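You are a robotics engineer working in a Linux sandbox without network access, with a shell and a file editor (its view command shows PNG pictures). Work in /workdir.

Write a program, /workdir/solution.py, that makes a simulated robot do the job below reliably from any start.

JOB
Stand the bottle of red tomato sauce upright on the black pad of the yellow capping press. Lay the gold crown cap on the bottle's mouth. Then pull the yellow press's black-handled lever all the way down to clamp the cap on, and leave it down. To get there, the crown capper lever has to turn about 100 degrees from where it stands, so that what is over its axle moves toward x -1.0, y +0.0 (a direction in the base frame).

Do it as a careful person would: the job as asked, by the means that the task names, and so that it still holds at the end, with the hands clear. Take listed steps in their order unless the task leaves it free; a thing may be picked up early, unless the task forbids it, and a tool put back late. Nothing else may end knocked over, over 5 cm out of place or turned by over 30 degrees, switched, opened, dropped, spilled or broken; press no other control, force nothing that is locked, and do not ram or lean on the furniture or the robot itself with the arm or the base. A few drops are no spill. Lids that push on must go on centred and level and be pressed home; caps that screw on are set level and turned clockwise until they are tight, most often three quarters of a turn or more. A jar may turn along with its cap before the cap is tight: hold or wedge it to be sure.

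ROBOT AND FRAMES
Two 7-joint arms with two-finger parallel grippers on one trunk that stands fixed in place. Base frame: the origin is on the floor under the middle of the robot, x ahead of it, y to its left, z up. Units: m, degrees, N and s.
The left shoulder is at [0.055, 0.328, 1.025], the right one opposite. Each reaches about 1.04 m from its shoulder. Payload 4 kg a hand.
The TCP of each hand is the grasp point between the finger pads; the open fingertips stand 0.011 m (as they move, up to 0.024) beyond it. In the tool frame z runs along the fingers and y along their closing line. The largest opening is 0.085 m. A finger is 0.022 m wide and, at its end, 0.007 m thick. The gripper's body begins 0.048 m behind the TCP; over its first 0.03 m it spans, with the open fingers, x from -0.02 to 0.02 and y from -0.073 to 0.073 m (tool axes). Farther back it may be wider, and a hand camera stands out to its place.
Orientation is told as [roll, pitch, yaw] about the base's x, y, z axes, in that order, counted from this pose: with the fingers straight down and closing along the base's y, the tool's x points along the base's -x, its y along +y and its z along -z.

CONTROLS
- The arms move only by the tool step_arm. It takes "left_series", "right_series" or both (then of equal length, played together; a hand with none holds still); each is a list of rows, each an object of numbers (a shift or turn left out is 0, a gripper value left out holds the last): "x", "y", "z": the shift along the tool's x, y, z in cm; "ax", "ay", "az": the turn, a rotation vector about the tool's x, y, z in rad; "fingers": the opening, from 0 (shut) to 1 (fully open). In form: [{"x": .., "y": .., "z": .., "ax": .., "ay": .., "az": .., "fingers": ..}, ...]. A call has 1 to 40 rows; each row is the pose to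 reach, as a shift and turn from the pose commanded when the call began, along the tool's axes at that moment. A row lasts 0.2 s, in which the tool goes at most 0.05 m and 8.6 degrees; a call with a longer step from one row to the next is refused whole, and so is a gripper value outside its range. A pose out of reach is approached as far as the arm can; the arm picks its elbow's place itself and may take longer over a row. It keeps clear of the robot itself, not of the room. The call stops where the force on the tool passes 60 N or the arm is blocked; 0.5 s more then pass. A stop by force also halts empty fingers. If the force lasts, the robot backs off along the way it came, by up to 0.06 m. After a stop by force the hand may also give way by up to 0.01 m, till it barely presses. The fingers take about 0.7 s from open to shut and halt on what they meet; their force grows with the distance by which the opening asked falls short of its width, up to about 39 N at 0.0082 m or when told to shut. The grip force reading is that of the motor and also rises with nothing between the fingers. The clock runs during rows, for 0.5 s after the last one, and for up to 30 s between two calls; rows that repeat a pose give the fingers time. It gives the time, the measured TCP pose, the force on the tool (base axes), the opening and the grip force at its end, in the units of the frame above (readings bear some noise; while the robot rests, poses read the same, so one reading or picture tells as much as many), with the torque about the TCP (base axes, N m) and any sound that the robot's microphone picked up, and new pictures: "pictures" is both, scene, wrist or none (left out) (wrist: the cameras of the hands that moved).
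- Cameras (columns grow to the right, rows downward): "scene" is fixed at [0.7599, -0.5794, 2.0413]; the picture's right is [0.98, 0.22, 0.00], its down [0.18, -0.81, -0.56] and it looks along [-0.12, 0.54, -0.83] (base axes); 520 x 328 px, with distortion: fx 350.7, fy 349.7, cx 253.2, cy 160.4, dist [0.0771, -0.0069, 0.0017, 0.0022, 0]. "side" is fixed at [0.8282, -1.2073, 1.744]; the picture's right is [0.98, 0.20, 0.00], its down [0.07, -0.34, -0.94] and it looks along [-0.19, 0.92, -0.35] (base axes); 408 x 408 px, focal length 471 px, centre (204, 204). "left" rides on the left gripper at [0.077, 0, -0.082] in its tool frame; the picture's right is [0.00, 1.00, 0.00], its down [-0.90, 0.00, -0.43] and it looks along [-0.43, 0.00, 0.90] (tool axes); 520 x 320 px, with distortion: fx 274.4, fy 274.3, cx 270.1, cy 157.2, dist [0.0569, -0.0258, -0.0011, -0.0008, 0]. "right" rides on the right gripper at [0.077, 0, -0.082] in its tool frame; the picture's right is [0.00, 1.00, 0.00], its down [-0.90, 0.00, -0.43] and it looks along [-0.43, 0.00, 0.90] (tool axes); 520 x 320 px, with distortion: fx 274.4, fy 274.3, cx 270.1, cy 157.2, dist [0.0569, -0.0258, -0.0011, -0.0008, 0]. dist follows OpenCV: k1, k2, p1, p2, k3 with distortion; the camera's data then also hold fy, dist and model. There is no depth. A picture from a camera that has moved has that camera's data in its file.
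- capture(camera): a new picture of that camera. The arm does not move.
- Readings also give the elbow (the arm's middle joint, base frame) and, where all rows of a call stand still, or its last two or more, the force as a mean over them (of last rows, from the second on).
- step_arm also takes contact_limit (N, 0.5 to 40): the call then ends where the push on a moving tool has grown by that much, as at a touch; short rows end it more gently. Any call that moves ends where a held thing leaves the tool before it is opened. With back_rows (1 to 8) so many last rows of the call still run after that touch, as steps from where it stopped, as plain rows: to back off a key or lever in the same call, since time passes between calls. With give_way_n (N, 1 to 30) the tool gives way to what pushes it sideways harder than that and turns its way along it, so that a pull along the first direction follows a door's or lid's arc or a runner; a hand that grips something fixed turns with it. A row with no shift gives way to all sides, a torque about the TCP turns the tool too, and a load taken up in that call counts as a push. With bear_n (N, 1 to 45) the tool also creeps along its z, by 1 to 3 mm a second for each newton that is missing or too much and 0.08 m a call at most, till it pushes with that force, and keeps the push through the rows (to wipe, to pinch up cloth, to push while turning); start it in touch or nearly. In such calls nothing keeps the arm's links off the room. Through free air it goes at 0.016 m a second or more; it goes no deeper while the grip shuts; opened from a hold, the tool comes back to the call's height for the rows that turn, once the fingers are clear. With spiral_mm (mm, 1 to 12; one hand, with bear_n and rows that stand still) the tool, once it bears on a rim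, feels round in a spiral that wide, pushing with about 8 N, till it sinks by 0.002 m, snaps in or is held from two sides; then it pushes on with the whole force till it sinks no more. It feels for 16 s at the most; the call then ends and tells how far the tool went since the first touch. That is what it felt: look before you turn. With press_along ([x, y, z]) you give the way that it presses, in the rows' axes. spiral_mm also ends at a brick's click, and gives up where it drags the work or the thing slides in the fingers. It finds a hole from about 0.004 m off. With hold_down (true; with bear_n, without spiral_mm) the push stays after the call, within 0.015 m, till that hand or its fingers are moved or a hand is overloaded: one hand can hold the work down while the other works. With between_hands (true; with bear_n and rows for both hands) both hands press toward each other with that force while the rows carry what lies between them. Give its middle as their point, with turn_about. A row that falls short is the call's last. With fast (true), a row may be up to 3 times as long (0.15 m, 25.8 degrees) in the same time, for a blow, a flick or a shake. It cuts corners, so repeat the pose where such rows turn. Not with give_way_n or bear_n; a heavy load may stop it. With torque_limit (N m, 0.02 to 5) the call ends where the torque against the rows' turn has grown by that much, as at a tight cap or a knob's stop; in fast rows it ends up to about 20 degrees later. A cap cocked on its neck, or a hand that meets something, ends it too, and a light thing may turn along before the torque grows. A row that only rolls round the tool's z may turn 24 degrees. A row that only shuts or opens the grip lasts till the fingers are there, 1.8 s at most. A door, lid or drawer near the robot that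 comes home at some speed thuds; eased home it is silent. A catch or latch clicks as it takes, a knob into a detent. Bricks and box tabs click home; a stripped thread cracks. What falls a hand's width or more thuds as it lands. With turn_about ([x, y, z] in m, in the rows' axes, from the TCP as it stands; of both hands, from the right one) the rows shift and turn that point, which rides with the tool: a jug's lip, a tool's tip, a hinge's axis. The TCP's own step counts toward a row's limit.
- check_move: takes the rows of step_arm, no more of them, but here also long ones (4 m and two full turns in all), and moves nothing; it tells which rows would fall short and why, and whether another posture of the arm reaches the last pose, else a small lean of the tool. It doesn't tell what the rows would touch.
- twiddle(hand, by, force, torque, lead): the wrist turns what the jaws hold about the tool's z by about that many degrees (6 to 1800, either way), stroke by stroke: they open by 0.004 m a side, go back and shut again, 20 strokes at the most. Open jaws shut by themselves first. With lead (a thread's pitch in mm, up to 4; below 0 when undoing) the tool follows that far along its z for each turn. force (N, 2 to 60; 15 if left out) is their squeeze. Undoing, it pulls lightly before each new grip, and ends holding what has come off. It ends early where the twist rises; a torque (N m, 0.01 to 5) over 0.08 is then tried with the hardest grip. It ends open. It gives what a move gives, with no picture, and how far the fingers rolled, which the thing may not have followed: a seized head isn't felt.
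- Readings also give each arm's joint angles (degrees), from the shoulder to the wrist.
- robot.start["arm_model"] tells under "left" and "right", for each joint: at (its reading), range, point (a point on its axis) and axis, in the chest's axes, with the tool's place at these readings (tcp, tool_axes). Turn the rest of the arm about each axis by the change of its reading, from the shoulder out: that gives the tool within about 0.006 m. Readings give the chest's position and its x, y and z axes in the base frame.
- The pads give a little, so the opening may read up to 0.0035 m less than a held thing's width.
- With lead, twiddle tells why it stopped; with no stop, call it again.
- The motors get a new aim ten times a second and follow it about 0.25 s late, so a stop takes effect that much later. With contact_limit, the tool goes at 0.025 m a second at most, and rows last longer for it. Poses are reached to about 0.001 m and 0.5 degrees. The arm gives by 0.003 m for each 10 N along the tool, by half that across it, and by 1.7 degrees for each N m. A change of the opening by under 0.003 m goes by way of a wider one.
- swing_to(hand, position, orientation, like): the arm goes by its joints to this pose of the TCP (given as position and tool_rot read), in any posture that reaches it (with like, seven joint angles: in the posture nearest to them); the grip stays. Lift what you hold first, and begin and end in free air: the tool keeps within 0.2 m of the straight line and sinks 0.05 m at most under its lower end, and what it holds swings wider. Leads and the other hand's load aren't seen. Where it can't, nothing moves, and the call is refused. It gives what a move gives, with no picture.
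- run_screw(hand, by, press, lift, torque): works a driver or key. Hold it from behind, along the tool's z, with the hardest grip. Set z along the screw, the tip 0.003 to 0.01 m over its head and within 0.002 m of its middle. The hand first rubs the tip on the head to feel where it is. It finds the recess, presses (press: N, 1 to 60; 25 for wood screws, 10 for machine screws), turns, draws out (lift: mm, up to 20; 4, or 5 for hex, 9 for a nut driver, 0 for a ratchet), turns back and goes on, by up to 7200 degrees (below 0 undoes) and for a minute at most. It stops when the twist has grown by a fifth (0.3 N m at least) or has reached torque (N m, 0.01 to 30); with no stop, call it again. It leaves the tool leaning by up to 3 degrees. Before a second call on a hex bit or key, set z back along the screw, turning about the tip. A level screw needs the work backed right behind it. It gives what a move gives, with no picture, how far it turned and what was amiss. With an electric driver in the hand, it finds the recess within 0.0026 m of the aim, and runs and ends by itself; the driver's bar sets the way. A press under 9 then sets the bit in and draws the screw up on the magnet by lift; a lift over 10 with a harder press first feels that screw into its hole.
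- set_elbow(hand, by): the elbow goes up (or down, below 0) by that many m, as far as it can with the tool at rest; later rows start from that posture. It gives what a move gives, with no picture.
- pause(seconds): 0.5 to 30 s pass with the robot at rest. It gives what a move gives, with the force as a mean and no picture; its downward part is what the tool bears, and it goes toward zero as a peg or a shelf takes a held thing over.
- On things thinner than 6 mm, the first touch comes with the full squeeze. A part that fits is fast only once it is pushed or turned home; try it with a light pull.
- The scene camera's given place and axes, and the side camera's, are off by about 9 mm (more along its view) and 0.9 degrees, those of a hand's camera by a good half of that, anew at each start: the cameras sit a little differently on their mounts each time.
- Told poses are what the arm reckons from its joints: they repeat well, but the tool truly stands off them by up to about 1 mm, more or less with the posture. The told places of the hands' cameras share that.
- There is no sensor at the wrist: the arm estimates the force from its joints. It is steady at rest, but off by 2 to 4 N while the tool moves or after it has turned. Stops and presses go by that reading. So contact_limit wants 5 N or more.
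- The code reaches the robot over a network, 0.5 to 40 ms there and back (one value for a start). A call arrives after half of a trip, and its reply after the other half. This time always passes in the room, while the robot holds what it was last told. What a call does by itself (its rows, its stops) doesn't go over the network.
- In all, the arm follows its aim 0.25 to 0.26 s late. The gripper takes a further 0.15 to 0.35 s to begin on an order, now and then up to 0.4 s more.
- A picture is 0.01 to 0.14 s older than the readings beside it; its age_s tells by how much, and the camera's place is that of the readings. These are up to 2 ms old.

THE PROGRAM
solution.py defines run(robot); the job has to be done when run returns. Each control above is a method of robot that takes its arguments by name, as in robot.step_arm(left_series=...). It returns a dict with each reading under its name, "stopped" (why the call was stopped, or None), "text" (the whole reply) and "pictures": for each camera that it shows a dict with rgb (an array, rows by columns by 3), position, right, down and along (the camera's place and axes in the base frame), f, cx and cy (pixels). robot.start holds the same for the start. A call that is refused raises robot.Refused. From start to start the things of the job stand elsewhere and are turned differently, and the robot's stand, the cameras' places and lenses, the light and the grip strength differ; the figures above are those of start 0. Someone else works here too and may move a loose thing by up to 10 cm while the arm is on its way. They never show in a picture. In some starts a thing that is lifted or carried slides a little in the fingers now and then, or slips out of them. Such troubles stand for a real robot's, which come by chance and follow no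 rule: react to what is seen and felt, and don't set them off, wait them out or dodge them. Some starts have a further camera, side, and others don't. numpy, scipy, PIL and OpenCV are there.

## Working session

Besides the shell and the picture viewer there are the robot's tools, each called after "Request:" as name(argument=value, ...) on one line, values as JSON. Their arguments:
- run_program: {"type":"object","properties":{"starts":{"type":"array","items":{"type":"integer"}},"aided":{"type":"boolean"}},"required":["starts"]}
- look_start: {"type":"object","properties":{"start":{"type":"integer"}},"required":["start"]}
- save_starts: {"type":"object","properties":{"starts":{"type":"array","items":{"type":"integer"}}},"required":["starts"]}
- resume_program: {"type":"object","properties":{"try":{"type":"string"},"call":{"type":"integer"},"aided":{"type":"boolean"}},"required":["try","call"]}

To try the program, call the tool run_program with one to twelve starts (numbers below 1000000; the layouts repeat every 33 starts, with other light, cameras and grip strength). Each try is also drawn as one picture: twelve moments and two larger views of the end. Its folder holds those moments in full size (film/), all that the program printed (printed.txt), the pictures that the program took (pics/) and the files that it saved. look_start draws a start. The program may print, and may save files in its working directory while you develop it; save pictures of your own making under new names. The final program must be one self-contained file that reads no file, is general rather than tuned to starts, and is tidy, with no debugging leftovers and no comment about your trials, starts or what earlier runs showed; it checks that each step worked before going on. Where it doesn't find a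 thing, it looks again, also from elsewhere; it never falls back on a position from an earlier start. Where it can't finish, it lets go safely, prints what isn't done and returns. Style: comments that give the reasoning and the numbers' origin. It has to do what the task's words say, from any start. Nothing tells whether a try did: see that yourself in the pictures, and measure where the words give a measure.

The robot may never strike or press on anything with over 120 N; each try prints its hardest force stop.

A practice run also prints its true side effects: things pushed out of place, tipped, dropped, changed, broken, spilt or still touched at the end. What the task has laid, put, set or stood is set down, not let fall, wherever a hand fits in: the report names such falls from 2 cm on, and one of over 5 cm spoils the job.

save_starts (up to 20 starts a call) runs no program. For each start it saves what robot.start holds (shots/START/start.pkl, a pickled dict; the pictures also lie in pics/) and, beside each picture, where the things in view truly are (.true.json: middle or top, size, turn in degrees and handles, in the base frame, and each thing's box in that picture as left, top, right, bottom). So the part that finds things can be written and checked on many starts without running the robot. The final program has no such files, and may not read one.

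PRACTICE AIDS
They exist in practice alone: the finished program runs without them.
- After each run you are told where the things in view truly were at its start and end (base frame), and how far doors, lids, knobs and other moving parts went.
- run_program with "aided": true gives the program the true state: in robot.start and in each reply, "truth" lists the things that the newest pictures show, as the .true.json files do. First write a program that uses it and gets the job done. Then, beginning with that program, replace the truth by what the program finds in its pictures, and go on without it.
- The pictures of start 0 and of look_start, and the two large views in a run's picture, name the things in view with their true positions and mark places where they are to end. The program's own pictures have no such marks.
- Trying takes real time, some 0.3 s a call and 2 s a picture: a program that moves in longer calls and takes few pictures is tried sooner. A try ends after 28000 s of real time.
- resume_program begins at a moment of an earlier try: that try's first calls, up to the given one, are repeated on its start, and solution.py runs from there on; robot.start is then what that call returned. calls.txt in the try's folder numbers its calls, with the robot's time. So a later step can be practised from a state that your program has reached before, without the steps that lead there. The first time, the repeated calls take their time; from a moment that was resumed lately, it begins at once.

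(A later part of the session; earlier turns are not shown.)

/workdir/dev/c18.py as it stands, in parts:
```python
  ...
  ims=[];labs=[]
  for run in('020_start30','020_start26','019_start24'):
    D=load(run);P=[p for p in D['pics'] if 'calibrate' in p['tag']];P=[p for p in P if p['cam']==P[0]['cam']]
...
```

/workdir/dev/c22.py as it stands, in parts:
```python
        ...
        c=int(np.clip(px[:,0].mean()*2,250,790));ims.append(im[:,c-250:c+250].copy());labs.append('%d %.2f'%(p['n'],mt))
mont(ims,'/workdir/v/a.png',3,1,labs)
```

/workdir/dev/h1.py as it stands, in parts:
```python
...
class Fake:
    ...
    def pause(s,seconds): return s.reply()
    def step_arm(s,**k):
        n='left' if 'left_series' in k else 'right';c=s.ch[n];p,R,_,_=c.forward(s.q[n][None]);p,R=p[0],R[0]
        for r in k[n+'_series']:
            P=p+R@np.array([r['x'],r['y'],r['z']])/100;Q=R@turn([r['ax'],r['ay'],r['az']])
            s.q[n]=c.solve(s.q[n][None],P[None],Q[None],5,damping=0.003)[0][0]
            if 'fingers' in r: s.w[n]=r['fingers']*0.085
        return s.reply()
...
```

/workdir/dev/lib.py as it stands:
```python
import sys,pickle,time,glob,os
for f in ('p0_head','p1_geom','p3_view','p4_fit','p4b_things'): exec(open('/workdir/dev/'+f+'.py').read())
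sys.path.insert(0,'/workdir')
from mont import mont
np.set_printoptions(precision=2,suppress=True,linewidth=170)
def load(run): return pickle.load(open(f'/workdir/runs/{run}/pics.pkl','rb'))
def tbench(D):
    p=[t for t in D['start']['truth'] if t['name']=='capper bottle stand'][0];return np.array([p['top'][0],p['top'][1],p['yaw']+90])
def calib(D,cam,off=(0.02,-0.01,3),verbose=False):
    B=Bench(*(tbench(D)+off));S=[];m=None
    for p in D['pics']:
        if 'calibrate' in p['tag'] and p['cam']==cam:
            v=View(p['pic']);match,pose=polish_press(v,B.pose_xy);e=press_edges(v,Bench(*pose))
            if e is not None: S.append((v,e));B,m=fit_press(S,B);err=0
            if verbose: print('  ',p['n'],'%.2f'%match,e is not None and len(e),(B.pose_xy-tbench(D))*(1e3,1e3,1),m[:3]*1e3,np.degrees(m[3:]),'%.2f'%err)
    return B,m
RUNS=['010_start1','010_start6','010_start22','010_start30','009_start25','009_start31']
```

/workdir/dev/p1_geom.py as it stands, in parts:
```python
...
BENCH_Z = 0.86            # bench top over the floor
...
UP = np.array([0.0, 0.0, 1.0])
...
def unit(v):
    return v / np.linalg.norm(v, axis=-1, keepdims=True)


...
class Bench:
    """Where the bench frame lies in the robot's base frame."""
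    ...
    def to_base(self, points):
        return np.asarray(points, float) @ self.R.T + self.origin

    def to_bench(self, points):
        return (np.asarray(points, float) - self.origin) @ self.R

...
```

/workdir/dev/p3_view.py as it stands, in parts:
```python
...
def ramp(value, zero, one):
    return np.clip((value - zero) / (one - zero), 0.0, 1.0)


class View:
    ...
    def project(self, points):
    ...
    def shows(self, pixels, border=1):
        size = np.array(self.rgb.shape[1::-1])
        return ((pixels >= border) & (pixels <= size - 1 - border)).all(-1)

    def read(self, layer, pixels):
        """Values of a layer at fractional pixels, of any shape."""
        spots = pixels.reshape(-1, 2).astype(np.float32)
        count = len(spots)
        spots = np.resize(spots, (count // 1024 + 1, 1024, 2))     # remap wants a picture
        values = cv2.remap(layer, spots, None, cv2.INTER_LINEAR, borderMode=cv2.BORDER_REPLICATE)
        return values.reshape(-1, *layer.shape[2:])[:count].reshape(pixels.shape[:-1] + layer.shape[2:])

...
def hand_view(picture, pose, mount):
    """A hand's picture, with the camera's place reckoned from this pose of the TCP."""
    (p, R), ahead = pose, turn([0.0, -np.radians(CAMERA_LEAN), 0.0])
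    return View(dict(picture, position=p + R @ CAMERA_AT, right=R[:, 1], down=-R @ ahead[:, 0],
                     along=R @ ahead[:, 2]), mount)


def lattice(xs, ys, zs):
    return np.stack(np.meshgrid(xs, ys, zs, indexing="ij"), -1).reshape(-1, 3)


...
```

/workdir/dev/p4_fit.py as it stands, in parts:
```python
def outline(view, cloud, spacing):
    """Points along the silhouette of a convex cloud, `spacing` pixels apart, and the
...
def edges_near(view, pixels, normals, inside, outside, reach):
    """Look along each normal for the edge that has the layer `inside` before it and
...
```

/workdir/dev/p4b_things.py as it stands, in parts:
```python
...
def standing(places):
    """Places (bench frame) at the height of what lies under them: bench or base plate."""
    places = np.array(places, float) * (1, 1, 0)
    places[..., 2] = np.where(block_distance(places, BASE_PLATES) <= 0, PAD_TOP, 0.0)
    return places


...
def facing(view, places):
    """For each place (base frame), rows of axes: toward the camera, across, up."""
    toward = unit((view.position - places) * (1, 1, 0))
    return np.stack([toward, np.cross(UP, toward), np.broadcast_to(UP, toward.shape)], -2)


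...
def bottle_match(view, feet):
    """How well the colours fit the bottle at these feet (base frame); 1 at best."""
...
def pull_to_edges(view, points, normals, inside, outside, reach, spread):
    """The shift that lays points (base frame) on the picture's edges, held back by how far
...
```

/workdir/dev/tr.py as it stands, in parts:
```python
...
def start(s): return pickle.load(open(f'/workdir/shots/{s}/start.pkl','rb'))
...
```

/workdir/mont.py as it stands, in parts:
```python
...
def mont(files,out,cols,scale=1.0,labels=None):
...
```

```bash
cd /workdir/runs; sed -n 47,66p 020_start32/detail.txt | cut -c1-150; cat 021_start32/printed.txt | head -12 | cut -c1-250; grep -h -A3 "grip 0.06" 019*/detail.txt 020*/detail.txt | grep -A1 "grip 0.06" | grep -v "^--" | paste - - | cut -c1-120
```

```text
#72 t=115 approach [ 4.1 -3.3  0. ] (0.4s)
       force [-0.1  2.6  0.1] 0.0851
       grip 0.0604
       force [-2.   1.8 -5.7] 0.0604
       force [-1.2  0.9 -4.9] 0.0604
       force [-1.9  1.5 -5.6] 0.0604
       force [-1.1  1.1 -4.7] 0.0604
       force [-0.6 -0.5 -4.9] 0.0604
       force [-2.1 -0.3 -5. ] 0.0604
       force [-0.5 -1.1 -5.3] 0.0604
       force [-1.3  0.6 -5.7] 0.0604
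       force [-0.3 -1.  -5.5] 0.0604
       force [-1.1 -2.4 -3.3] 0.0604
       force [-0.7 -0.3 -3.5] 0.0604
       force [-1.4 -1.5 -2. ] 0.0604
   STOP #99 t=148 stand_bottle/carry_bottle/set_down/shift stopped in row 12 (left hand): the force on the tool changed by as much as was asked; the c
   STOP #100 t=149 stand_bottle/carry_bottle/set_down/shift stopped in row 3 (left hand): the force on the tool changed by as much as was asked; the c
       force [-0.4 -1.7 -7.4] 0.0604
   STOP #104 t=155 stand_bottle/carry_bottle/set_down/shift stopped in row 10 (left hand): the force on the tool changed by as much as was asked; the 
   STOP #105 t=156 stand_bottle/carry_bottle/set_down/shift stopped in row 1 (left hand): the force on the tool changed by as much as was asked; the c
# 58 False 4 from [ 0.9607 -0.0977  0.9607] want [ 0.9382 -0.0801  0.9852] got [ 0.937  -0.0795  0.9614] 0.0612 [ 0.2 -5.6 -4.6] [  21.   72.  -28.   46.  -50.  -29. -111.] None
# 59 True 2 from [ 0.937  -0.0795  0.9614] want [ 0.937  -0.0795  0.9561] got [ 0.9379 -0.0792  0.9615] 0.0612 [-1.9  0.5 -3.5] [  21.   72.  -28.   45.  -49.  -29. -112.] None
# 60 False 2 from [ 0.9379 -0.0792  0.9615] want [ 0.937  -0.0795  0.9561] got [ 0.9389 -0.0799  0.9808] 0.0851 [-0.3  1.2  1.9] [  22.   71.  -28.   45.  -49.  -29. -111.] None
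time_s: 100.9
left_position: [0.821, -0.0529, 1.0008]
left_tool_rot: [0.6, -77.0, -13.5]
left_contact_force: [-0.1, 0.7, 0.0]
left_moment: [0.08, 0.05, -0.28]
left_grip_width: 0.0851
left_finger_force: 0.0
left_joint angles: [16.9, 57.2, -32.6, 79.7, -37.2, -47.0, -128.6]
left_elbow: [0.3979, 0.234, 1.2559]
       grip 0.0603	       force [ 3.8  4.6 -1.1] 0.0603
       grip 0.0615	       force [  1.3  -0.8 -10.1] 0.0615
       grip 0.0607	       force [ 0.2 -0.2 -8. ] 0.0607
       grip 0.0616	       force [ 2.1 -2.5 -3.3] 0.0616
       grip 0.0605	       force [ 2.3  0.1 -4.1] 0.0605
       grip 0.0616	       force [ 1.4 -0.9 -8.7] 0.0616
       grip 0.0616	       force [ 1.4  1.  -6.7] 0.0616
       grip 0.0617	       force [-0.2 -3.1 -4. ] 0.0617
       grip 0.0614	       force [-1.1  3.2 -6.7] 0.0614
       grip 0.0616	       force [ 0.8  1.9 -5.1] 0.0616
       grip 0.0616	       force [-2.4 -0.1 -5.8] 0.0616
       grip 0.0608	       force [ 1.9 -2.  -3.7] 0.0608
       grip 0.06	       force [ 0.8  1.  -5.2] 0.06
       grip 0.0615	       force [-0.7  0.7 -6.5] 0.0615
       grip 0.0612	       spot_bottle 0.78 [ 246. -249.    0.]
       grip 0.0604	       force [-2.   1.8 -5.7] 0.0604
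       grip 0.0604	       force [ 0.7 -0.2 -8.2] 0.0604
       grip 0.0617	       force [-4.2 -2.2  2.7] 0.0624
       grip 0.0602	       force [ 0.1 -0.2 -8.5] 0.0602
```

```bash
cd /workdir; sed -n 52,60p runs/021_start32/calls.txt; cat > solution.py <<'EOF'
import numpy as np
from scipy.spatial.transform import Rotation
def run(robot):
    r=robot.start
    def show(tag,r): print(tag,r['left_position'],r['left_tool_rot'],r['left_contact_force'],r['left_moment'],r['left_grip_width'],r['left_joint angles'],r.get('stopped'))
    show('s',r)
    R=Rotation.from_euler('xyz',r['left_tool_rot'],degrees=True).as_matrix()@np.diag([-1.,1,-1])
    for k in range(9):
        d=100*R.T@np.array([0,0,0.005])
        r=robot.step_arm(left_series=[dict(x=d[0],y=d[1],z=d[2])]);show('up %d'%(5*k+5),r)
    for k in range(3): show('p',robot.pause(seconds=1.0))
    for k in range(9):
        d=100*R.T@np.array([0,0,-0.005])
        r=robot.step_arm(left_series=[dict(x=d[0],y=d[1],z=d[2])]);show('dn %d'%(40-5*k),r)
EOF
```

```text
52 88.3 s capture
53 90.6 s step_arm
54 90.6 s capture
55 92.7 s step_arm
56 93.7 s pause
57 95.5 s step_arm
58 96.8 s step_arm
59 97.7 s step_arm
60 99.0 s step_arm
```

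Request:
resume_program(try="021_start32", call=57)

```text
start 32: the program ran to its end; ended at 115 s after 21 calls; force stops 0; side effects: sauce1 is still touched; picture: runs/022_start32/film.png
truly, at the start (base frame, m): sauce bottle middle [0.959, -0.098, 0.97], turned -99.0 degrees; capper bottle stand top [0.736, 0.16, 0.87], turned -90.0 degrees; crown cap middle [0.611, 0.224, 0.863], turned 1.0 degrees; first sauce bottle mouth top [0.959, -0.098, 1.08], turned -99.0 degrees; crown capper lever middle [0.79, 0.116, 1.407], turned to 0.0 degrees (shut 0.0, open 105.0); brass weight middle [0.686, -0.3, 0.891], turned -90.0 degrees; brass weight middle [0.686, -0.37, 0.883], turned -90.0 degrees; brass weight middle [0.686, -0.425, 0.878], turned -90.0 degrees; crown capper ram middle [0.736, 0.16, 1.243], slid to 0.0 (shut 0.0, open 0.088); brass weight middle [0.686, -0.47, 0.874], turned -90.0 degrees; brass weight middle [0.686, -0.51, 0.871], turned -90.0 degrees
truly, at the end (base frame, m): sauce bottle middle [0.957, -0.097, 0.97], turned -99.0 degrees; capper bottle stand top [0.736, 0.16, 0.87], turned -90.0 degrees; crown cap middle [0.611, 0.224, 0.863], turned 1.0 degrees; first sauce bottle mouth top [0.957, -0.097, 1.08], turned -99.0 degrees; crown capper lever middle [0.79, 0.116, 1.407], turned to 0.0 degrees (shut 0.0, open 105.0); cork middle [0.999, 0.129, 0.88], turned 8.0 degrees; cork middle [0.959, 0.135, 0.88], turned -30.0 degrees; cork middle [1.032, 0.128, 0.88], turned 10.0 degrees; left balance pan middle [0.936, -0.365, 0.966], slid to 0.0 (shut 0.0, open 0.02); cork middle [1.074, 0.144, 0.88], turned 130.0 degrees; cork middle [1.027, 0.17, 0.88], turned 97.0 degrees; cork middle [1.069, 0.19,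 0.88], turned 73.0 degrees; cork middle [0.952, 0.214, 0.88], turned -178.0 degrees; cork middle [0.993, 0.212, 0.88], turned -113.0 degrees; wooden tray middle [1.016, 0.22, 0.885], turned -90.0 degrees; cork middle [1.032, 0.219, 0.88], turned 176.0 degrees
truly, parts that move: crown capper lever turns from 0 (shut) to 105 (open) degrees: 0 at the start, 0 to 0 on the way, 0 at the end; crown capper ram slides from 0 (shut) to 88 (open) mm: 0 at the start, 0 to 0 on the way, 0 at the end; bottle corker ram slides from 0 (shut) to 100 (open) mm: 0 at the start, 0 to 0 on the way, 0 at the end; bottling bench cork drawer slides from 0 (shut) to 234 (open) mm: 0 at the start, 0 to 0 on the way, 0 at the end; bottling bench cap drawer slides from 0 (shut) to 234 (open) mm: 0 at the start, 0 to 0 on the way, 0 at the end; bottle corker lever turns from 0 (shut) to 105 (open) degrees: 0 at the start, 0 to 0 on the way, 0 at the end; left balance pan slides from 0 (shut) to 20 (open) mm: 0 at the start, 0 to 0 on the way, 0 at the end; bottling bench label drawer slides from 0 (shut) to 234 (open) mm: 0 at the start, 0 to 0 on the way, 0 at the end
-28.0, 33.8, -59.0, -23.2, -99.1] None
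up 30 [0.9596, -0.0976, 0.9615] [-0.3, -75.4, -14.8] [-1.8, -4.1, 0.1] [0.2, -0.02, 0.42] 0.0612 [23.2, 76.7, -28.1, 33.4, -60.4, -23.0, -97.6] stopped in row 1 (left hand): the arm was blocked; the commanded pose is now the measured one
up 35 [0.9601, -0.0979, 0.9617] [0.2, -75.1, -15.2] [-1.0, -4.1, -0.6] [0.16, -0.04, 0.33] 0.0612 [23.3, 76.8, -28.4, 32.8, -62.2, -22.9, -95.3] None
up 40 [0.9597, -0.0979, 0.9618] [0.3, -74.8, -15.3] [-0.5, -4.0, 0.0] [0.18, -0.07, 0.42] 0.0612 [23.2, 76.8, -28.7, 32.6, -63.3, -22.9, -94.0] None
up 45 [0.9592, -0.098, 0.9619] [0.4, -74.5, -15.5] [0.4, -3.7, -0.7] [0.17, -0.02, 0.39] 0.0612 [23.2, 76.7, -28.9, 32.6, -64.3, -23.0, -92.8] None
p [0.9593, -0.0979, 0.9619] [0.4, -74.5, -15.4] [0.1, -4.1, -1.2] [0.2, -0.05, 0.41] 0.0612 [23.2, 76.7, -28.9, 32.6, -64.3, -23.0, -92.8] None
p [0.9593, -0.0979, 0.9619] [0.4, -74.5, -15.4] [0.1, -4.2, -1.0] [0.22, -0.01, 0.42] 0.0612 [23.2, 76.7, -28.9, 32.6, -64.3, -23.0, -92.8] None
p [0.9593, -0.0979, 0.9619] [0.4, -74.5, -15.4] [-0.1, -3.9, -1.1] [0.22, -0.02, 0.4] 0.0612 [23.2, 76.7, -28.9, 32.6, -64.3, -23.0, -92.8] None
dn 40 [0.9591, -0.0979, 0.9618] [0.3, -74.6, -15.4] [-1.3, -4.3, 0.2] [0.39, 0.19, 0.41] 0.0612 [23.2, 76.7, -28.8, 32.8, -63.9, -23.0, -93.3] None
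dn 35 [0.959, -0.0974, 0.9616] [0.0, -74.8, -15.1] [-1.9, -4.0, 0.5] [0.32, 0.18, 0.41] 0.0612 [23.2, 76.6, -28.6, 33.2, -62.6, -23.0, -95.0] None
dn 30 [0.9593, -0.0974, 0.9615] [0.1, -75.2, -15.2] [-1.3, -3.8, 0.1] [0.36, 0.11, 0.42] 0.0612 [23.2, 76.7, -28.3, 33.3, -61.2, -23.0, -96.5] None
dn 25 [0.9597, -0.0976, 0.9615] [-0.2, -75.6, -14.9] [-3.6, -4.2, 1.8] [0.18, 0.04, 0.57] 0.0612 [23.2, 76.8, -28.1, 33.5, -59.7, -23.1, -98.2] None
dn 20 [0.9592, -0.0974, 0.9613] [-0.4, -75.9, -14.6] [-4.1, -3.5, 6.0] [0.18, 0.15, 0.49] 0.0612 [23.1, 76.8, -28.0, 33.9, -58.1, -23.3, -100.0] None
dn 15 [0.9589, -0.0973, 0.9611] [-0.7, -76.1, -14.3] [-4.6, -3.5, 8.8] [0.23, 0.11, 0.55] 0.0612 [23.1, 76.8, -27.9, 34.1, -57.2, -23.4, -101.0] None
dn 10 [0.9586, -0.0971, 0.961] [-0.8, -76.4, -14.2] [-5.8, -3.0, 12.1] [0.18, 0.15, 0.41] 0.0612 [23.1, 76.8, -27.9, 34.4, -56.0, -23.5, -102.2] None
dn 5 [0.9583, -0.0969, 0.9608] [-0.8, -76.6, -14.1] [-7.0, -2.4, 16.1] [0.31, 0.26, 0.42] 0.0612 [23.1, 76.8, -27.8, 34.6, -55.2, -23.7, -103.1] None
dn 0 [0.9582, -0.0969, 0.9607] [-0.8, -76.7, -14.1] [-7.4, -1.9, 19.9] [0.22, 0.52, 0.28] 0.0612 [23.1, 76.8, -27.8, 34.7, -54.5, -23.8, -103.8] None
```

```bash
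cd /workdir; head -8 runs/022_start32/printed.txt | cut -c1-260; ls runs/022_start32/film
```

```text
s [0.9605, -0.0975, 0.9607] [-0.7, -77.1, -14.4] [-1.9, -4.9, 1.0] [0.11, 0.15, 0.66] 0.0612 [23.2, 77.1, -27.4, 34.1, -54.0, -23.5, -104.5] None
up 5 [0.9606, -0.0976, 0.9608] [-0.6, -77.0, -14.5] [-1.8, -4.7, -1.4] [0.15, 0.11, 0.6] 0.0612 [23.2, 77.1, -27.4, 34.0, -54.4, -23.4, -104.0] None
up 10 [0.961, -0.0977, 0.9609] [-0.5, -76.8, -14.6] [-1.4, -5.0, -2.2] [0.12, -0.09, 0.7] 0.0612 [23.3, 77.2, -27.5, 33.6, -55.5, -23.3, -102.8] None
up 15 [0.9613, -0.0978, 0.961] [-0.3, -76.6, -14.7] [-1.5, -5.1, -2.2] [0.12, -0.07, 0.72] 0.0612 [23.3, 77.2, -27.6, 33.4, -56.6, -23.2, -101.6] None
up 20 [0.9604, -0.0982, 0.9611] [-0.2, -76.2, -14.8] [-1.0, -4.7, -2.9] [0.23, 0.0, 0.62] 0.0612 [23.3, 77.0, -27.7, 33.5, -57.6, -23.2, -100.6] None
up 25 [0.9589, -0.0976, 0.9613] [-0.1, -75.7, -14.9] [-1.2, -4.4, -1.9] [0.29, 0.22, 0.43] 0.0612 [23.2, 76.7, -28.0, 33.8, -59.0, -23.2, -99.1] None
up 30 [0.9596, -0.0976, 0.9615] [-0.3, -75.4, -14.8] [-1.8, -4.1, 0.1] [0.2, -0.02, 0.42] 0.0612 [23.2, 76.7, -28.1, 33.4, -60.4, -23.0, -97.6] stopped in row 1 (left hand): the arm was blocked; the commanded pose is now the measured one
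up 35 [0.9601, -0.0979, 0.9617] [0.2, -75.1, -15.2] [-1.0, -4.1, -0.6] [0.16, -0.04, 0.33] 0.0612 [23.3, 76.8, -28.4, 32.8, -62.2, -22.9, -95.3] None
00_0s.png
01_12s.png
02_18s.png
03_31s.png
04_44s.png
05_59s.png
06_65s.png
07_76s.png
08_91s.png
09_102s.png
10_108s.png
11_115s.png
```

View /workdir/runs/022_start32/film.png

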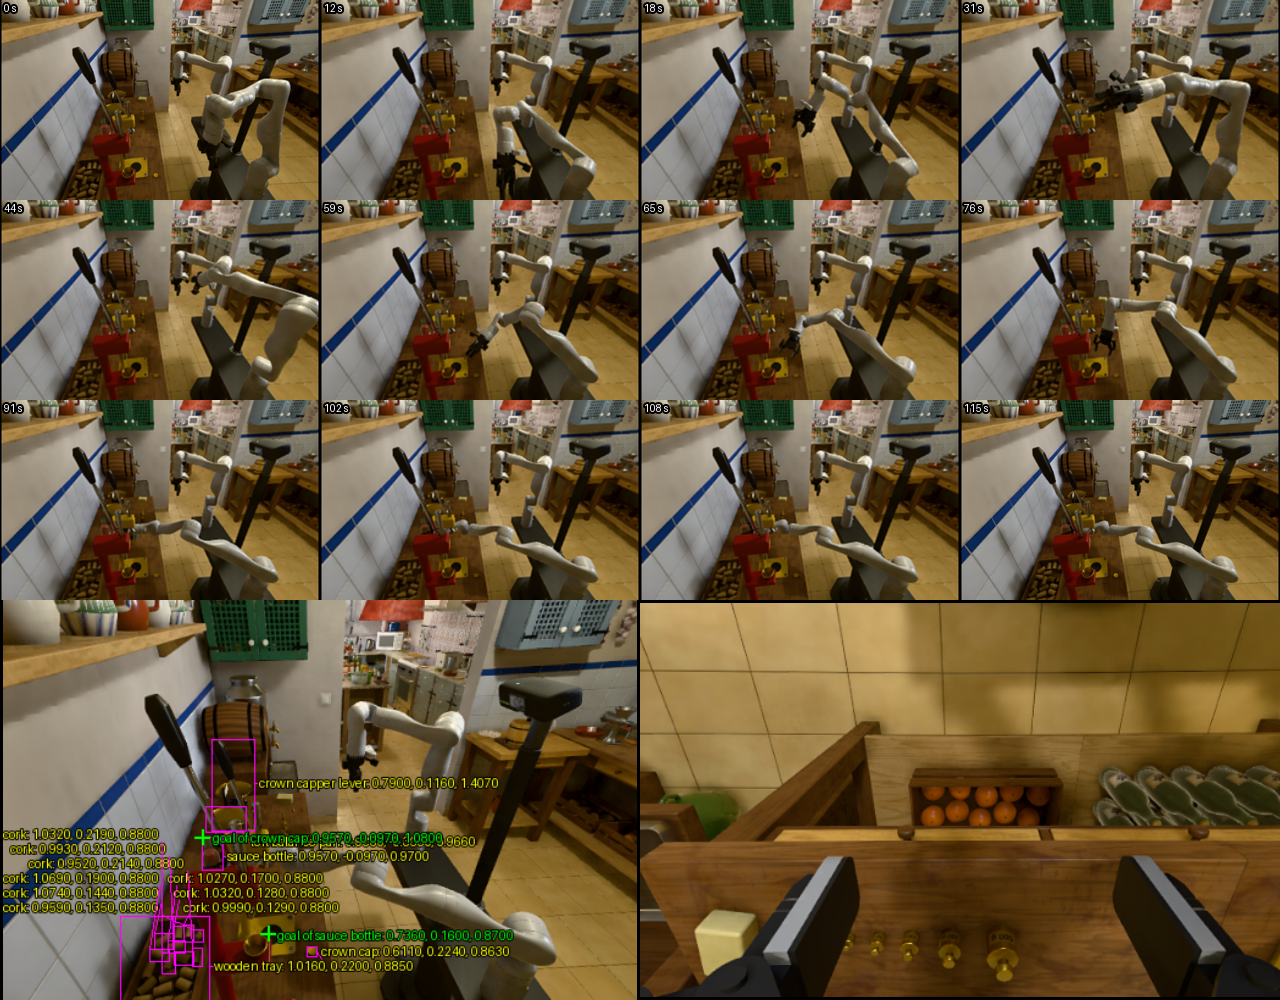

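```bash
cd /workdir; python3 - <<'EOF'
import json,glob,numpy as np,re,os
for s in range(33):
    T={}
    for f in glob.glob(f'shots/{s}/**/*.true.json',recursive=True):
        d=json.load(open(f));d=d if isinstance(d,list) else d.get('things',d)
        for t in d: T[t['name']]=t
    b=T.get('sauce bottle');p=T.get('capper bottle stand')
    import pickle
    st=pickle.load(open(f'shots/{s}/start.pkl','rb'));ch=np.array(st['chest position'])
    sh=[ch[:2]+(0.055,y) for y in(0.328,-0.328)]
    def dist(x): return ' '.join('%.2f'%np.linalg.norm(np.array(x[:2])-k) for k in sh)
    used=''
    for r in sorted(glob.glob(f'runs/*_start{s}/detail.txt'))[-1:]:
        m=re.findall(r"begin_work \('(\w)",open(r).read().split('carry_bottle')[0]);used=m[-1] if m else ''
    print(s,'z%.2f'%ch[2],'bottle',b and dist(b['centre']),'pad',p and dist(p['top']),used)
EOF
```

```text
0 z1.02 bottle 0.94 0.72 pad 0.84 0.77 r
1 z1.02 bottle 0.71 0.60 pad 0.86 0.79 r
2 z1.02 bottle 0.64 0.83 pad 0.58 1.03 l
3 z1.02 bottle 1.00 0.85 pad 0.77 0.74 r
4 z1.02 bottle 0.50 0.92 pad 0.58 1.03 l
5 z1.02 bottle 0.92 0.71 pad 0.76 0.85 l
6 z1.02 bottle 0.92 0.34 pad 1.13 0.62 r
7 z1.02 bottle 0.84 0.54 pad 0.88 0.84 r
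8 z1.02 bottle 0.60 0.85 pad 0.60 1.08 l
9 z1.02 bottle 0.98 0.73 pad 0.88 0.84 r
10 z1.02 bottle 1.01 0.85 pad 0.70 0.84 r
11 z1.02 bottle 0.74 0.88 pad 0.67 1.09 l
12 z1.02 bottle 0.98 0.81 pad 0.88 0.84 r
13 z1.02 bottle 0.72 0.68 pad 0.88 0.84 r
14 z1.02 bottle 0.89 0.69 pad 0.88 0.84 r
15 z1.02 bottle 0.86 0.73 pad 0.88 0.84 r
16 z1.02 bottle 1.11 0.54 pad 1.11 0.63 r
17 z1.02 bottle 0.68 0.81 pad 0.67 1.09 l
18 z1.02 bottle 0.81 0.60 pad 0.77 0.74 r
19 z1.02 bottle 0.88 0.55 pad 0.86 0.79 r
20 z1.02 bottle 0.61 0.88 pad 0.67 1.09 l
21 z1.03 bottle 0.88 0.72 pad 0.86 0.79 r
22 z1.02 bottle 0.78 0.59 pad 0.70 0.84 l
23 z1.02 bottle 0.94 0.98 pad 0.63 0.90 l
24 z1.02 bottle 0.86 0.53 pad 0.77 0.74 r
25 z1.02 bottle 1.01 0.67 pad 0.88 0.84 r
26 z1.02 bottle 1.01 0.79 pad 0.86 0.79 r
27 z1.02 bottle 1.02 0.40 pad 1.11 0.63 r
28 z1.02 bottle 0.90 0.63 pad 0.86 0.79 r
29 z1.02 bottle 0.81 0.63 pad 0.76 0.85 l
30 z1.02 bottle 1.08 0.84 pad 0.88 0.84 r
31 z1.02 bottle 0.69 0.52 pad 0.86 0.79 r
32 z1.02 bottle 1.00 0.93 pad 0.70 0.84 l
```

```bash
cd /workdir/dev; cat > c25.py <<'EOF'
from c24 import *
ims=[];labs=[]
for run,n,kind,pic,pose,m,Bp,TB,foot,ns in X:
    if (run,n) in(('020_start32',57),('020_start32',113),('019_start24',106),('020_start29',57)):
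        v=hand_view(pic,pose,m)
        inside, outside = ramp(v.tint, -0.02, -0.07), ramp(v.tint, -0.07, -0.02)
        pts,nr=outline(v,foot+sauce,4.0);px=v.project(pts);d,c=edges_near(v,px,nr,inside,outside,4)
        for base in(pic['rgb'][...,::-1],cv2.cvtColor(np.clip(128+v.tint*600,0,255).astype(np.uint8),cv2.COLOR_GRAY2BGR)):
            im=cv2.resize(base,None,fx=2,fy=2,interpolation=cv2.INTER_CUBIC)
            for u,dd,cc,nn in zip(px,d,c,nr):
                cv2.circle(im,tuple(int(a) for a in (u+0.5)*2),1,(0,255,0),-1)
                if cc: cv2.circle(im,tuple(int(a) for a in (u+dd*nn+0.5)*2),1,(255,0,255),-1)
            cx=int(np.clip(px[:,0].mean()*2,190,850));ims.append(im[:,cx-190:cx+190].copy());labs.append('%s %d'%(run[4:],n))
mont(ims,'/workdir/v/a.png',4,1,labs)
EOF
python3 c25.py
```

```text
(no output)
```

View /workdir/v/a.png

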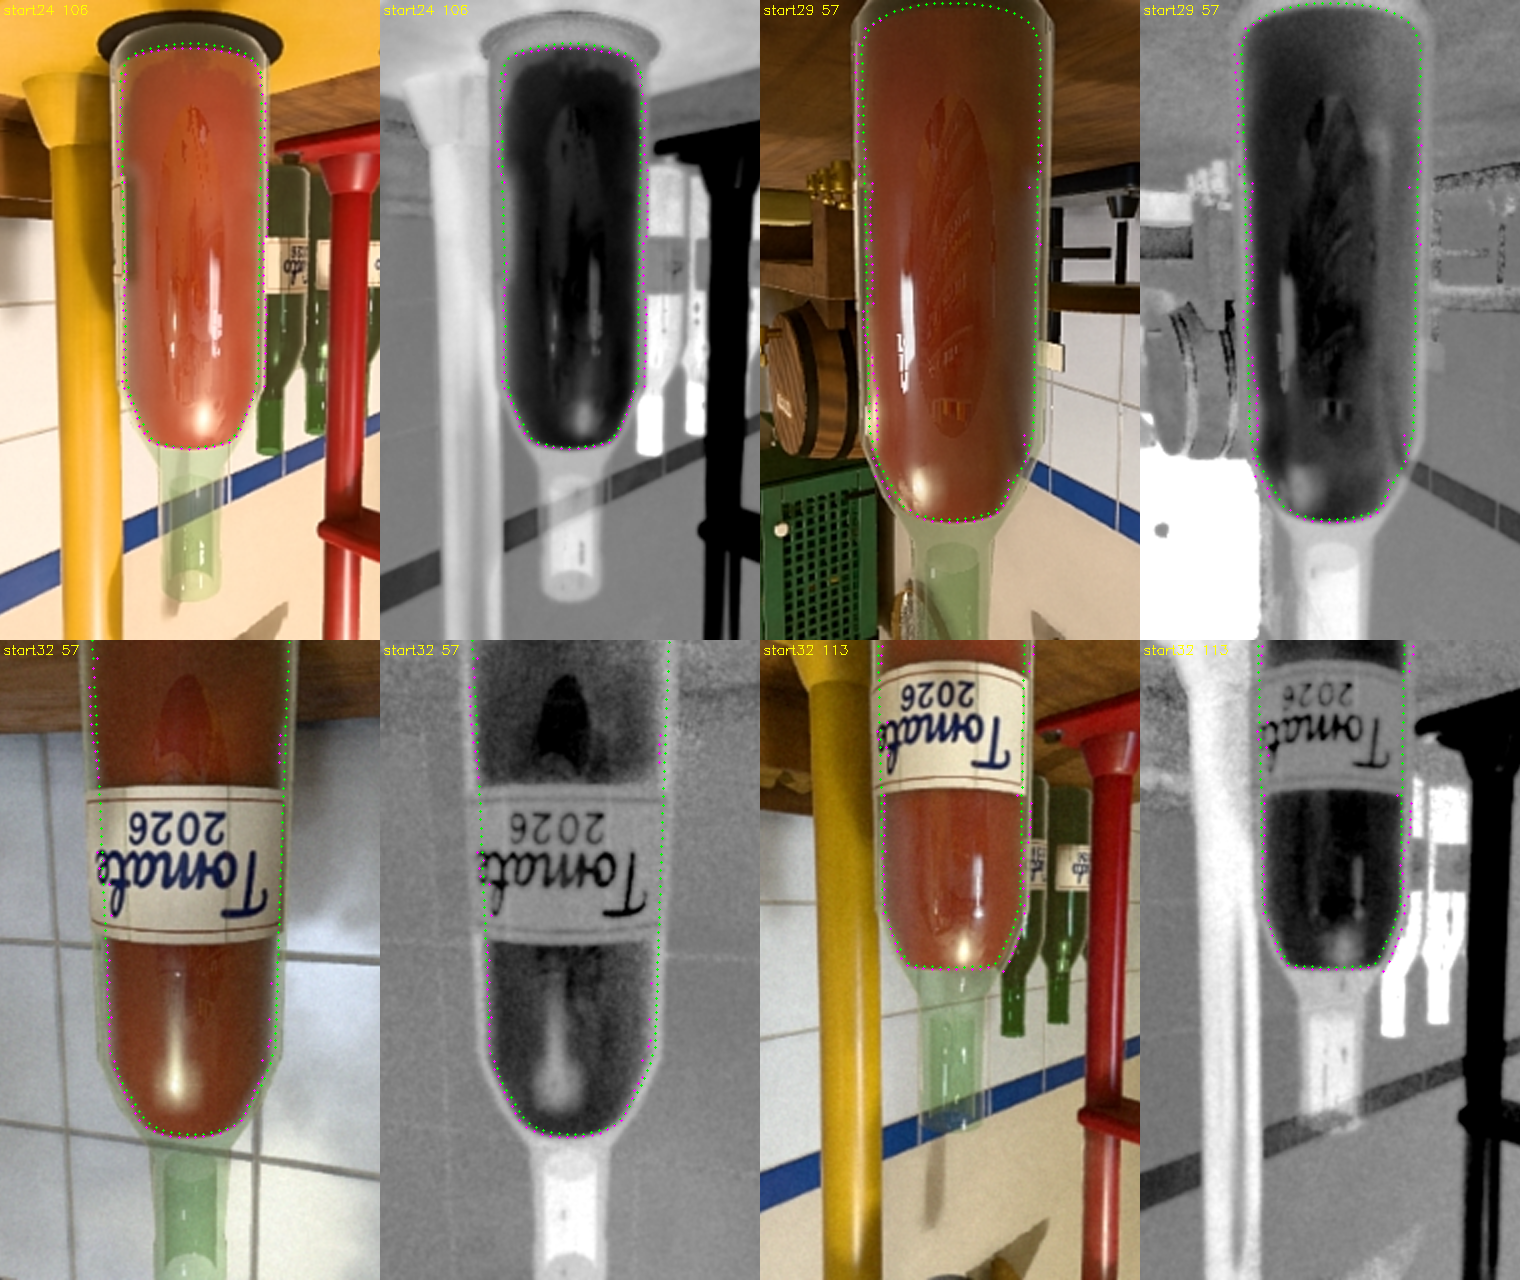

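```bash
cd /workdir/dev; cat > c26.py <<'EOF'
from c24 import *
def fitw(view,bench,near,w=0,reaches=(3,2,1.5),dz=0.004):
    foot = bench.to_base(near);ax=facing(view, foot)
    shifts = lattice(np.arange(-0.04, 0.041, dz), np.arange(-0.016, 0.017, 0.001), 0.0) @ ax
    points, normals = outline(view, foot + sauce, 4.0)
    pixels = view.project(points + shifts[:, None])
    step = view.read(view.tint, pixels + 2.5 * normals) - view.read(view.tint, pixels - 2.5 * normals)
    foot = foot + shifts[np.argmax((np.clip(step, 0, 0.1) * view.shows(pixels)) @ (1+w*normals[:,1]**2))]
    inside, outside = ramp(view.tint, -0.02, -0.07), ramp(view.tint, -0.07, -0.02)
    for reach in reaches:
        foot[2] = BENCH_Z + standing(bench.to_bench(foot))[2]
        points, normals = outline(view, foot + sauce, 2.0)
        shift, fitting = pull_to_edges(view, points, normals, inside, outside, reach, (0.01, 0.01, 0.0003))
        foot = foot + shift
    return (fitting + bottle_match(view, foot[None])[0]) / 2, standing(bench.to_bench(foot))
V={'A':{},'B':dict(w=3),'C':dict(w=3,dz=0.002),'D':dict(w=8,dz=0.002)}
E={k:[] for k in V};rng=np.random.default_rng(0)
for run,n,kind,pic,pose,m,Bp,TB,foot,ns in X:
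  if run=='016_start13': continue
  v=hand_view(pic,pose,m);B=Bench(*Bp);s=unit((foot-v.position)*(1,1,0))
  for rep in range(2):
    row=[];off=rng.normal(size=3)*(0.005,0.005,0)
    for k,kw in V.items():
        mt,f=fitw(v,B,B.to_bench(foot+off),**kw);d=B.to_base(f)-foot;E[k].append((d@s*1e3,d@np.cross(UP,s)*1e3,mt));row.append(E[k][-1])
    if max(abs(r[0]) for r in row)>3.5: print(run,n,kind,ns,' | '.join('%.1f %.1f %.2f'%r for r in row))
for k,e in E.items(): e=np.array(e);print(k,e.mean(0),e.std(0),np.percentile(np.abs(e[:,0]),(50,90,97)),e[:,2].min())
EOF
python3 c26.py
```

```text
015_start3 30 app 4 3.5 -0.4 0.44 | 3.5 -0.4 0.44 | 3.5 -0.4 0.44 | 3.5 -0.4 0.44
016_start17 24 app 4 -2.0 -2.3 0.61 | -8.4 -2.0 0.61 | -1.7 -2.2 0.63 | -1.7 -2.2 0.63
016_start17 24 app 4 -3.9 -2.1 0.62 | -0.4 -2.0 0.64 | -0.4 -2.0 0.62 | -0.4 -2.0 0.62
020_start32 57 app 8 6.1 -1.2 0.52 | 6.1 -1.2 0.52 | 6.0 -1.2 0.51 | 6.0 -1.2 0.51
020_start32 57 app 8 5.8 -1.1 0.51 | 5.8 -1.1 0.51 | 5.8 -1.1 0.51 | 5.8 -1.1 0.51
020_start32 71 app 8 7.4 -0.3 0.51 | 7.4 -0.3 0.51 | 7.4 -0.3 0.51 | 7.4 -0.3 0.51
020_start32 71 app 8 7.7 -0.4 0.52 | 7.5 -0.3 0.51 | 7.7 -0.4 0.52 | 7.7 -0.4 0.52
020_start32 113 app 8 -11.6 1.9 0.49 | -10.8 1.9 0.49 | -10.8 1.9 0.49 | -11.2 1.9 0.47
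020_start32 113 app 8 -11.2 1.9 0.50 | -11.1 1.9 0.47 | -11.3 1.9 0.47 | -11.3 1.9 0.47
020_start58 156 chk 4 -2.6 0.8 0.50 | -2.6 0.8 0.50 | -3.9 0.9 0.51 | -3.9 0.9 0.51
020_start64 131 chk 8 3.6 0.3 0.53 | 3.3 0.3 0.54 | 3.3 0.3 0.54 | 3.3 0.3 0.54
A [ 0.47 -0.17  0.72] [1.71 1.01 0.12] [0.79 2.27 3.52] 0.4203412259024296
B [ 0.46 -0.17  0.72] [1.74 1.01 0.12] [0.79 2.17 3.43] 0.4203412259024296
C [ 0.5  -0.18  0.72] [1.68 1.01 0.12] [0.79 2.17 3.42] 0.4203412259024296
D [ 0.49 -0.18  0.72] [1.69 1.01 0.12] [0.79 2.17 3.43] 0.4282590884428758
```

```bash
cd /workdir/dev; cat > c27.py <<'EOF'
from c24 import *
def pull2(view, points, normals, inside, outside, reach, spread):
    pixels = view.project(points)
    distance, clear = edges_near(view, pixels, normals, inside, outside, reach)
    if clear.sum() < 10:
        return np.zeros(3), 0.0
    def errors(shift):
        return (((view.project(points + shift) - pixels) * normals).sum(1) - distance)[clear]
    shift = spread*least_squares(lambda s: np.r_[errors(s*spread), s], np.zeros(3), loss="cauchy",
                          f_scale=0.7, x_scale=0.1).x
    return shift, (np.abs(errors(shift)) < 1.0).sum() / max(view.shows(pixels, 6).sum(), 0.5 * len(points))
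def fitw(view,bench,near,w=0,reaches=(3,2,1.5),dz=0.004,pull=pull_to_edges,sz=0.0003):
    foot = bench.to_base(near);ax=facing(view, foot)
    shifts = lattice(np.arange(-0.04, 0.041, dz), np.arange(-0.016, 0.017, 0.001), 0.0) @ ax
    points, normals = outline(view, foot + sauce, 4.0)
    pixels = view.project(points + shifts[:, None])
    step = view.read(view.tint, pixels + 2.5 * normals) - view.read(view.tint, pixels - 2.5 * normals)
    foot = foot + shifts[np.argmax((np.clip(step, 0, 0.1) * view.shows(pixels)) @ (1+w*normals[:,1]**2))]
    inside, outside = ramp(view.tint, -0.02, -0.07), ramp(view.tint, -0.07, -0.02)
    for reach in reaches:
        foot[2] = BENCH_Z + standing(bench.to_bench(foot))[2]
        points, normals = outline(view, foot + sauce, 2.0)
        shift, fitting = pull(view, points, normals, inside, outside, reach, np.array((0.01, 0.01, sz)))
        foot = foot + shift
    return (fitting + bottle_match(view, foot[None])[0]) / 2, standing(bench.to_bench(foot))
V={'A':{},'B':dict(pull=pull2,sz=0),'C':dict(w=3,dz=0.002,pull=pull2,sz=0),'D':dict(w=3,dz=0.002,pull=pull2,sz=0,reaches=(2,1.5))}
E={k:[] for k in V};rng=np.random.default_rng(0)
for run,n,kind,pic,pose,m,Bp,TB,foot,ns in X:
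  if run=='016_start13': continue
  v=hand_view(pic,pose,m);B=Bench(*Bp);s=unit((foot-v.position)*(1,1,0))
  for rep in range(2):
    row=[];off=rng.normal(size=3)*(0.005,0.005,0)
    for k,kw in V.items():
        mt,f=fitw(v,B,B.to_bench(foot+off),**kw);d=B.to_base(f)-foot;E[k].append((d@s*1e3,d@np.cross(UP,s)*1e3,mt));row.append(E[k][-1])
    if max(abs(r[0]) for r in row)>3.5: print(run,n,kind,ns,' | '.join('%.1f %.1f %.2f'%r for r in row))
for k,e in E.items(): e=np.array(e);print(k,e.mean(0),e.std(0),np.percentile(np.abs(e[:,0]),(50,90,97)),e[:,2].min())
EOF
python3 c27.py
```

```text
015_start3 30 app 4 3.5 -0.4 0.44 | -1.5 -0.3 0.40 | -1.5 -0.3 0.40 | -1.5 -0.3 0.41
016_start11 26 app 4 -1.3 1.1 0.76 | -3.5 1.0 0.71 | -3.5 1.0 0.71 | -3.5 1.0 0.71
016_start11 26 app 4 -1.3 1.1 0.76 | -3.6 1.0 0.71 | -3.5 1.0 0.71 | -3.5 1.0 0.71
016_start11 28 app 4 -1.7 0.9 0.61 | -3.6 0.6 0.61 | -3.6 0.6 0.61 | -3.7 0.6 0.63
016_start11 28 app 4 -1.6 0.9 0.62 | -3.6 0.6 0.63 | -3.6 0.7 0.61 | -3.6 0.7 0.63
016_start12 58 post 4 0.1 -0.9 0.77 | -4.2 -0.7 0.67 | -4.2 -0.7 0.67 | -4.3 -0.7 0.67
016_start12 58 post 4 0.1 -0.9 0.77 | -4.4 -0.7 0.66 | -4.1 -0.7 0.68 | -4.3 -0.7 0.67
016_start14 31 app 4 2.2 -2.3 0.82 | -4.8 -2.0 0.80 | -4.8 -2.0 0.80 | -4.6 -2.1 0.80
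016_start14 31 app 4 2.2 -2.3 0.82 | -4.8 -2.1 0.80 | -4.8 -2.1 0.80 | -4.6 -2.1 0.80
016_start17 24 app 4 -2.0 -2.3 0.61 | -4.3 -1.9 0.64 | -5.6 -2.1 0.60 | -5.2 -2.1 0.59
016_start17 24 app 4 -3.9 -2.1 0.62 | -4.2 -1.9 0.63 | -4.7 -2.1 0.61 | -4.2 -1.9 0.64
019_start16 70 post 8 1.9 -0.6 0.85 | 3.5 -0.6 0.75 | 3.5 -0.6 0.75 | 3.4 -0.6 0.75
019_start23 50 app 8 2.0 0.1 0.85 | 3.9 0.1 0.79 | 4.0 0.1 0.78 | 4.0 0.1 0.79
019_start23 50 app 8 2.0 0.1 0.86 | 4.0 0.1 0.79 | 4.0 0.1 0.79 | 4.1 0.0 0.79
019_start23 54 app 8 1.9 0.6 0.84 | 3.9 0.6 0.75 | 4.0 0.6 0.75 | 3.9 0.5 0.75
019_start23 54 app 8 1.9 0.6 0.84 | 3.8 0.6 0.75 | 3.8 0.6 0.74 | 3.9 0.6 0.75
019_start23 56 app 8 1.2 0.8 0.72 | 4.7 0.4 0.69 | 4.6 0.5 0.70 | -0.5 1.0 0.67
019_start23 56 app 8 1.2 0.8 0.72 | 4.7 0.4 0.69 | 1.0 0.9 0.66 | 0.1 1.0 0.66
019_start23 97 post 8 1.3 0.1 0.77 | -1.6 0.3 0.66 | -1.6 0.3 0.66 | 3.9 -0.1 0.64
019_start24 106 post 8 0.4 -0.3 0.73 | -2.0 0.0 0.65 | -8.1 0.8 0.67 | -2.0 0.1 0.65
020_start32 57 app 8 6.1 -1.2 0.52 | -1.7 -0.3 0.45 | -1.7 -0.3 0.45 | -1.7 -0.4 0.45
020_start32 57 app 8 5.8 -1.1 0.51 | -1.7 -0.3 0.46 | -1.7 -0.3 0.46 | -1.7 -0.3 0.45
020_start32 71 app 8 7.4 -0.3 0.51 | -2.0 0.8 0.48 | -2.0 0.8 0.48 | -2.0 0.8 0.48
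020_start32 71 app 8 7.7 -0.4 0.52 | -2.0 0.8 0.48 | -2.1 0.8 0.48 | -2.0 0.7 0.48
020_start32 113 app 8 -11.6 1.9 0.49 | -10.1 1.8 0.48 | -10.4 1.9 0.49 | -9.8 1.8 0.48
020_start32 113 app 8 -11.2 1.9 0.50 | -10.0 1.8 0.49 | -10.9 2.0 0.49 | -10.5 1.9 0.49
020_start64 131 chk 8 3.6 0.3 0.53 | 3.4 0.3 0.53 | 3.5 0.3 0.53 | 3.4 0.4 0.54
020_start64 131 chk 8 3.5 0.2 0.53 | 3.5 0.3 0.54 | 3.4 0.2 0.55 | 3.4 0.5 0.51
A [ 0.47 -0.17  0.72] [1.71 1.01 0.12] [0.79 2.27 3.52] 0.4203412259024296
B [-0.79 -0.14  0.68] [1.92 0.97 0.11] [1.57 3.07 4.18] 0.3955139094277432
C [-0.83 -0.14  0.68] [1.98 0.98 0.11] [1.56 3.09 4.17] 0.3955139094277432
D [-0.8  -0.14  0.68] [1.88 0.97 0.11] [1.52 3.05 4.07] 0.4103787384535137
```

```bash
cd /workdir/dev; python3 - <<'EOF'
s=open('c27.py').read()
s=s.replace('''    shift = spread*least_squares(lambda s: np.r_[errors(s*spread), s], np.zeros(3), loss="cauchy",
                          f_scale=0.7, x_scale=0.1).x''','''    rob=lambda e:0.7*np.sign(e)*np.sqrt(np.log1p((e/0.7)**2))
    shift = least_squares(lambda s: np.r_[rob(errors(s)), s/spread], np.zeros(3), x_scale=0.001).x''')
s=s.replace("V={'A':{},'B':dict(pull=pull2,sz=0),'C':dict(w=3,dz=0.002,pull=pull2,sz=0),'D':dict(w=3,dz=0.002,pull=pull2,sz=0,reaches=(2,1.5))}","V={'A':{},'B':dict(pull=pull2,sz=0.0005),'C':dict(pull=pull2,sz=0.0008),'D':dict(pull=pull2,sz=0.0012),'E':dict(pull=pull2,sz=0.002)}")
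open('c28.py','w').write(s)
EOF
python3 c28.py
```

```text
015_start3 30 app 4 3.5 -0.4 0.44 | 1.0 -0.3 0.48 | 2.4 -0.4 0.49 | 2.6 -0.4 0.48 | 3.2 -0.4 0.46
016_start17 24 app 4 -3.9 -2.1 0.62 | 0.4 -2.5 0.62 | -0.3 -2.2 0.63 | -2.3 -2.3 0.62 | -2.7 -2.3 0.60
020_start32 57 app 8 6.1 -1.2 0.52 | -0.3 -0.4 0.48 | 3.3 -1.0 0.49 | 4.5 -1.0 0.51 | 5.2 -1.1 0.50
020_start32 57 app 8 5.8 -1.1 0.51 | -0.4 -0.4 0.49 | 3.1 -0.9 0.49 | 4.3 -1.0 0.50 | 5.4 -1.1 0.50
020_start32 71 app 8 7.4 -0.3 0.51 | -0.9 0.7 0.50 | 3.1 0.0 0.50 | 5.6 -0.2 0.50 | 6.3 -0.3 0.52
020_start32 71 app 8 7.7 -0.4 0.52 | -0.9 0.7 0.50 | 1.1 0.4 0.47 | 5.7 -0.2 0.50 | 7.0 -0.4 0.52
020_start32 113 app 8 -11.6 1.9 0.49 | -11.4 1.9 0.48 | -11.7 1.8 0.48 | -12.3 1.8 0.48 | -12.0 1.8 0.49
020_start32 113 app 8 -11.2 1.9 0.50 | -11.1 1.9 0.49 | -11.2 1.9 0.50 | -11.5 1.9 0.49 | -11.5 1.9 0.49
020_start58 156 chk 4 -2.4 0.7 0.51 | -2.7 0.8 0.50 | -3.0 0.8 0.50 | -3.0 0.8 0.50 | -4.1 0.9 0.51
020_start58 156 chk 4 -2.6 0.8 0.50 | -2.8 0.8 0.51 | -2.8 0.8 0.50 | -3.4 0.8 0.49 | -3.9 0.9 0.51
020_start64 131 chk 8 3.6 0.3 0.53 | 3.3 0.2 0.53 | 3.3 0.5 0.51 | 3.4 0.4 0.52 | 3.5 0.4 0.52
A [ 0.47 -0.17  0.72] [1.71 1.01 0.12] [0.79 2.27 3.52] 0.4203412259024296
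B [ 0.33 -0.16  0.72] [1.46 1.01 0.12] [0.8  1.95 2.84] 0.42559548524709845
C [ 0.41 -0.17  0.72] [1.51 1.01 0.12] [0.79 2.07 3.08] 0.4201432970853952
D [ 0.44 -0.17  0.72] [1.63 1.01 0.12] [0.77 2.25 3.18] 0.4226828928177173
E [ 0.45 -0.17  0.72] [1.69 1.01 0.12] [0.73 2.32 3.46] 0.42842395489032453
```

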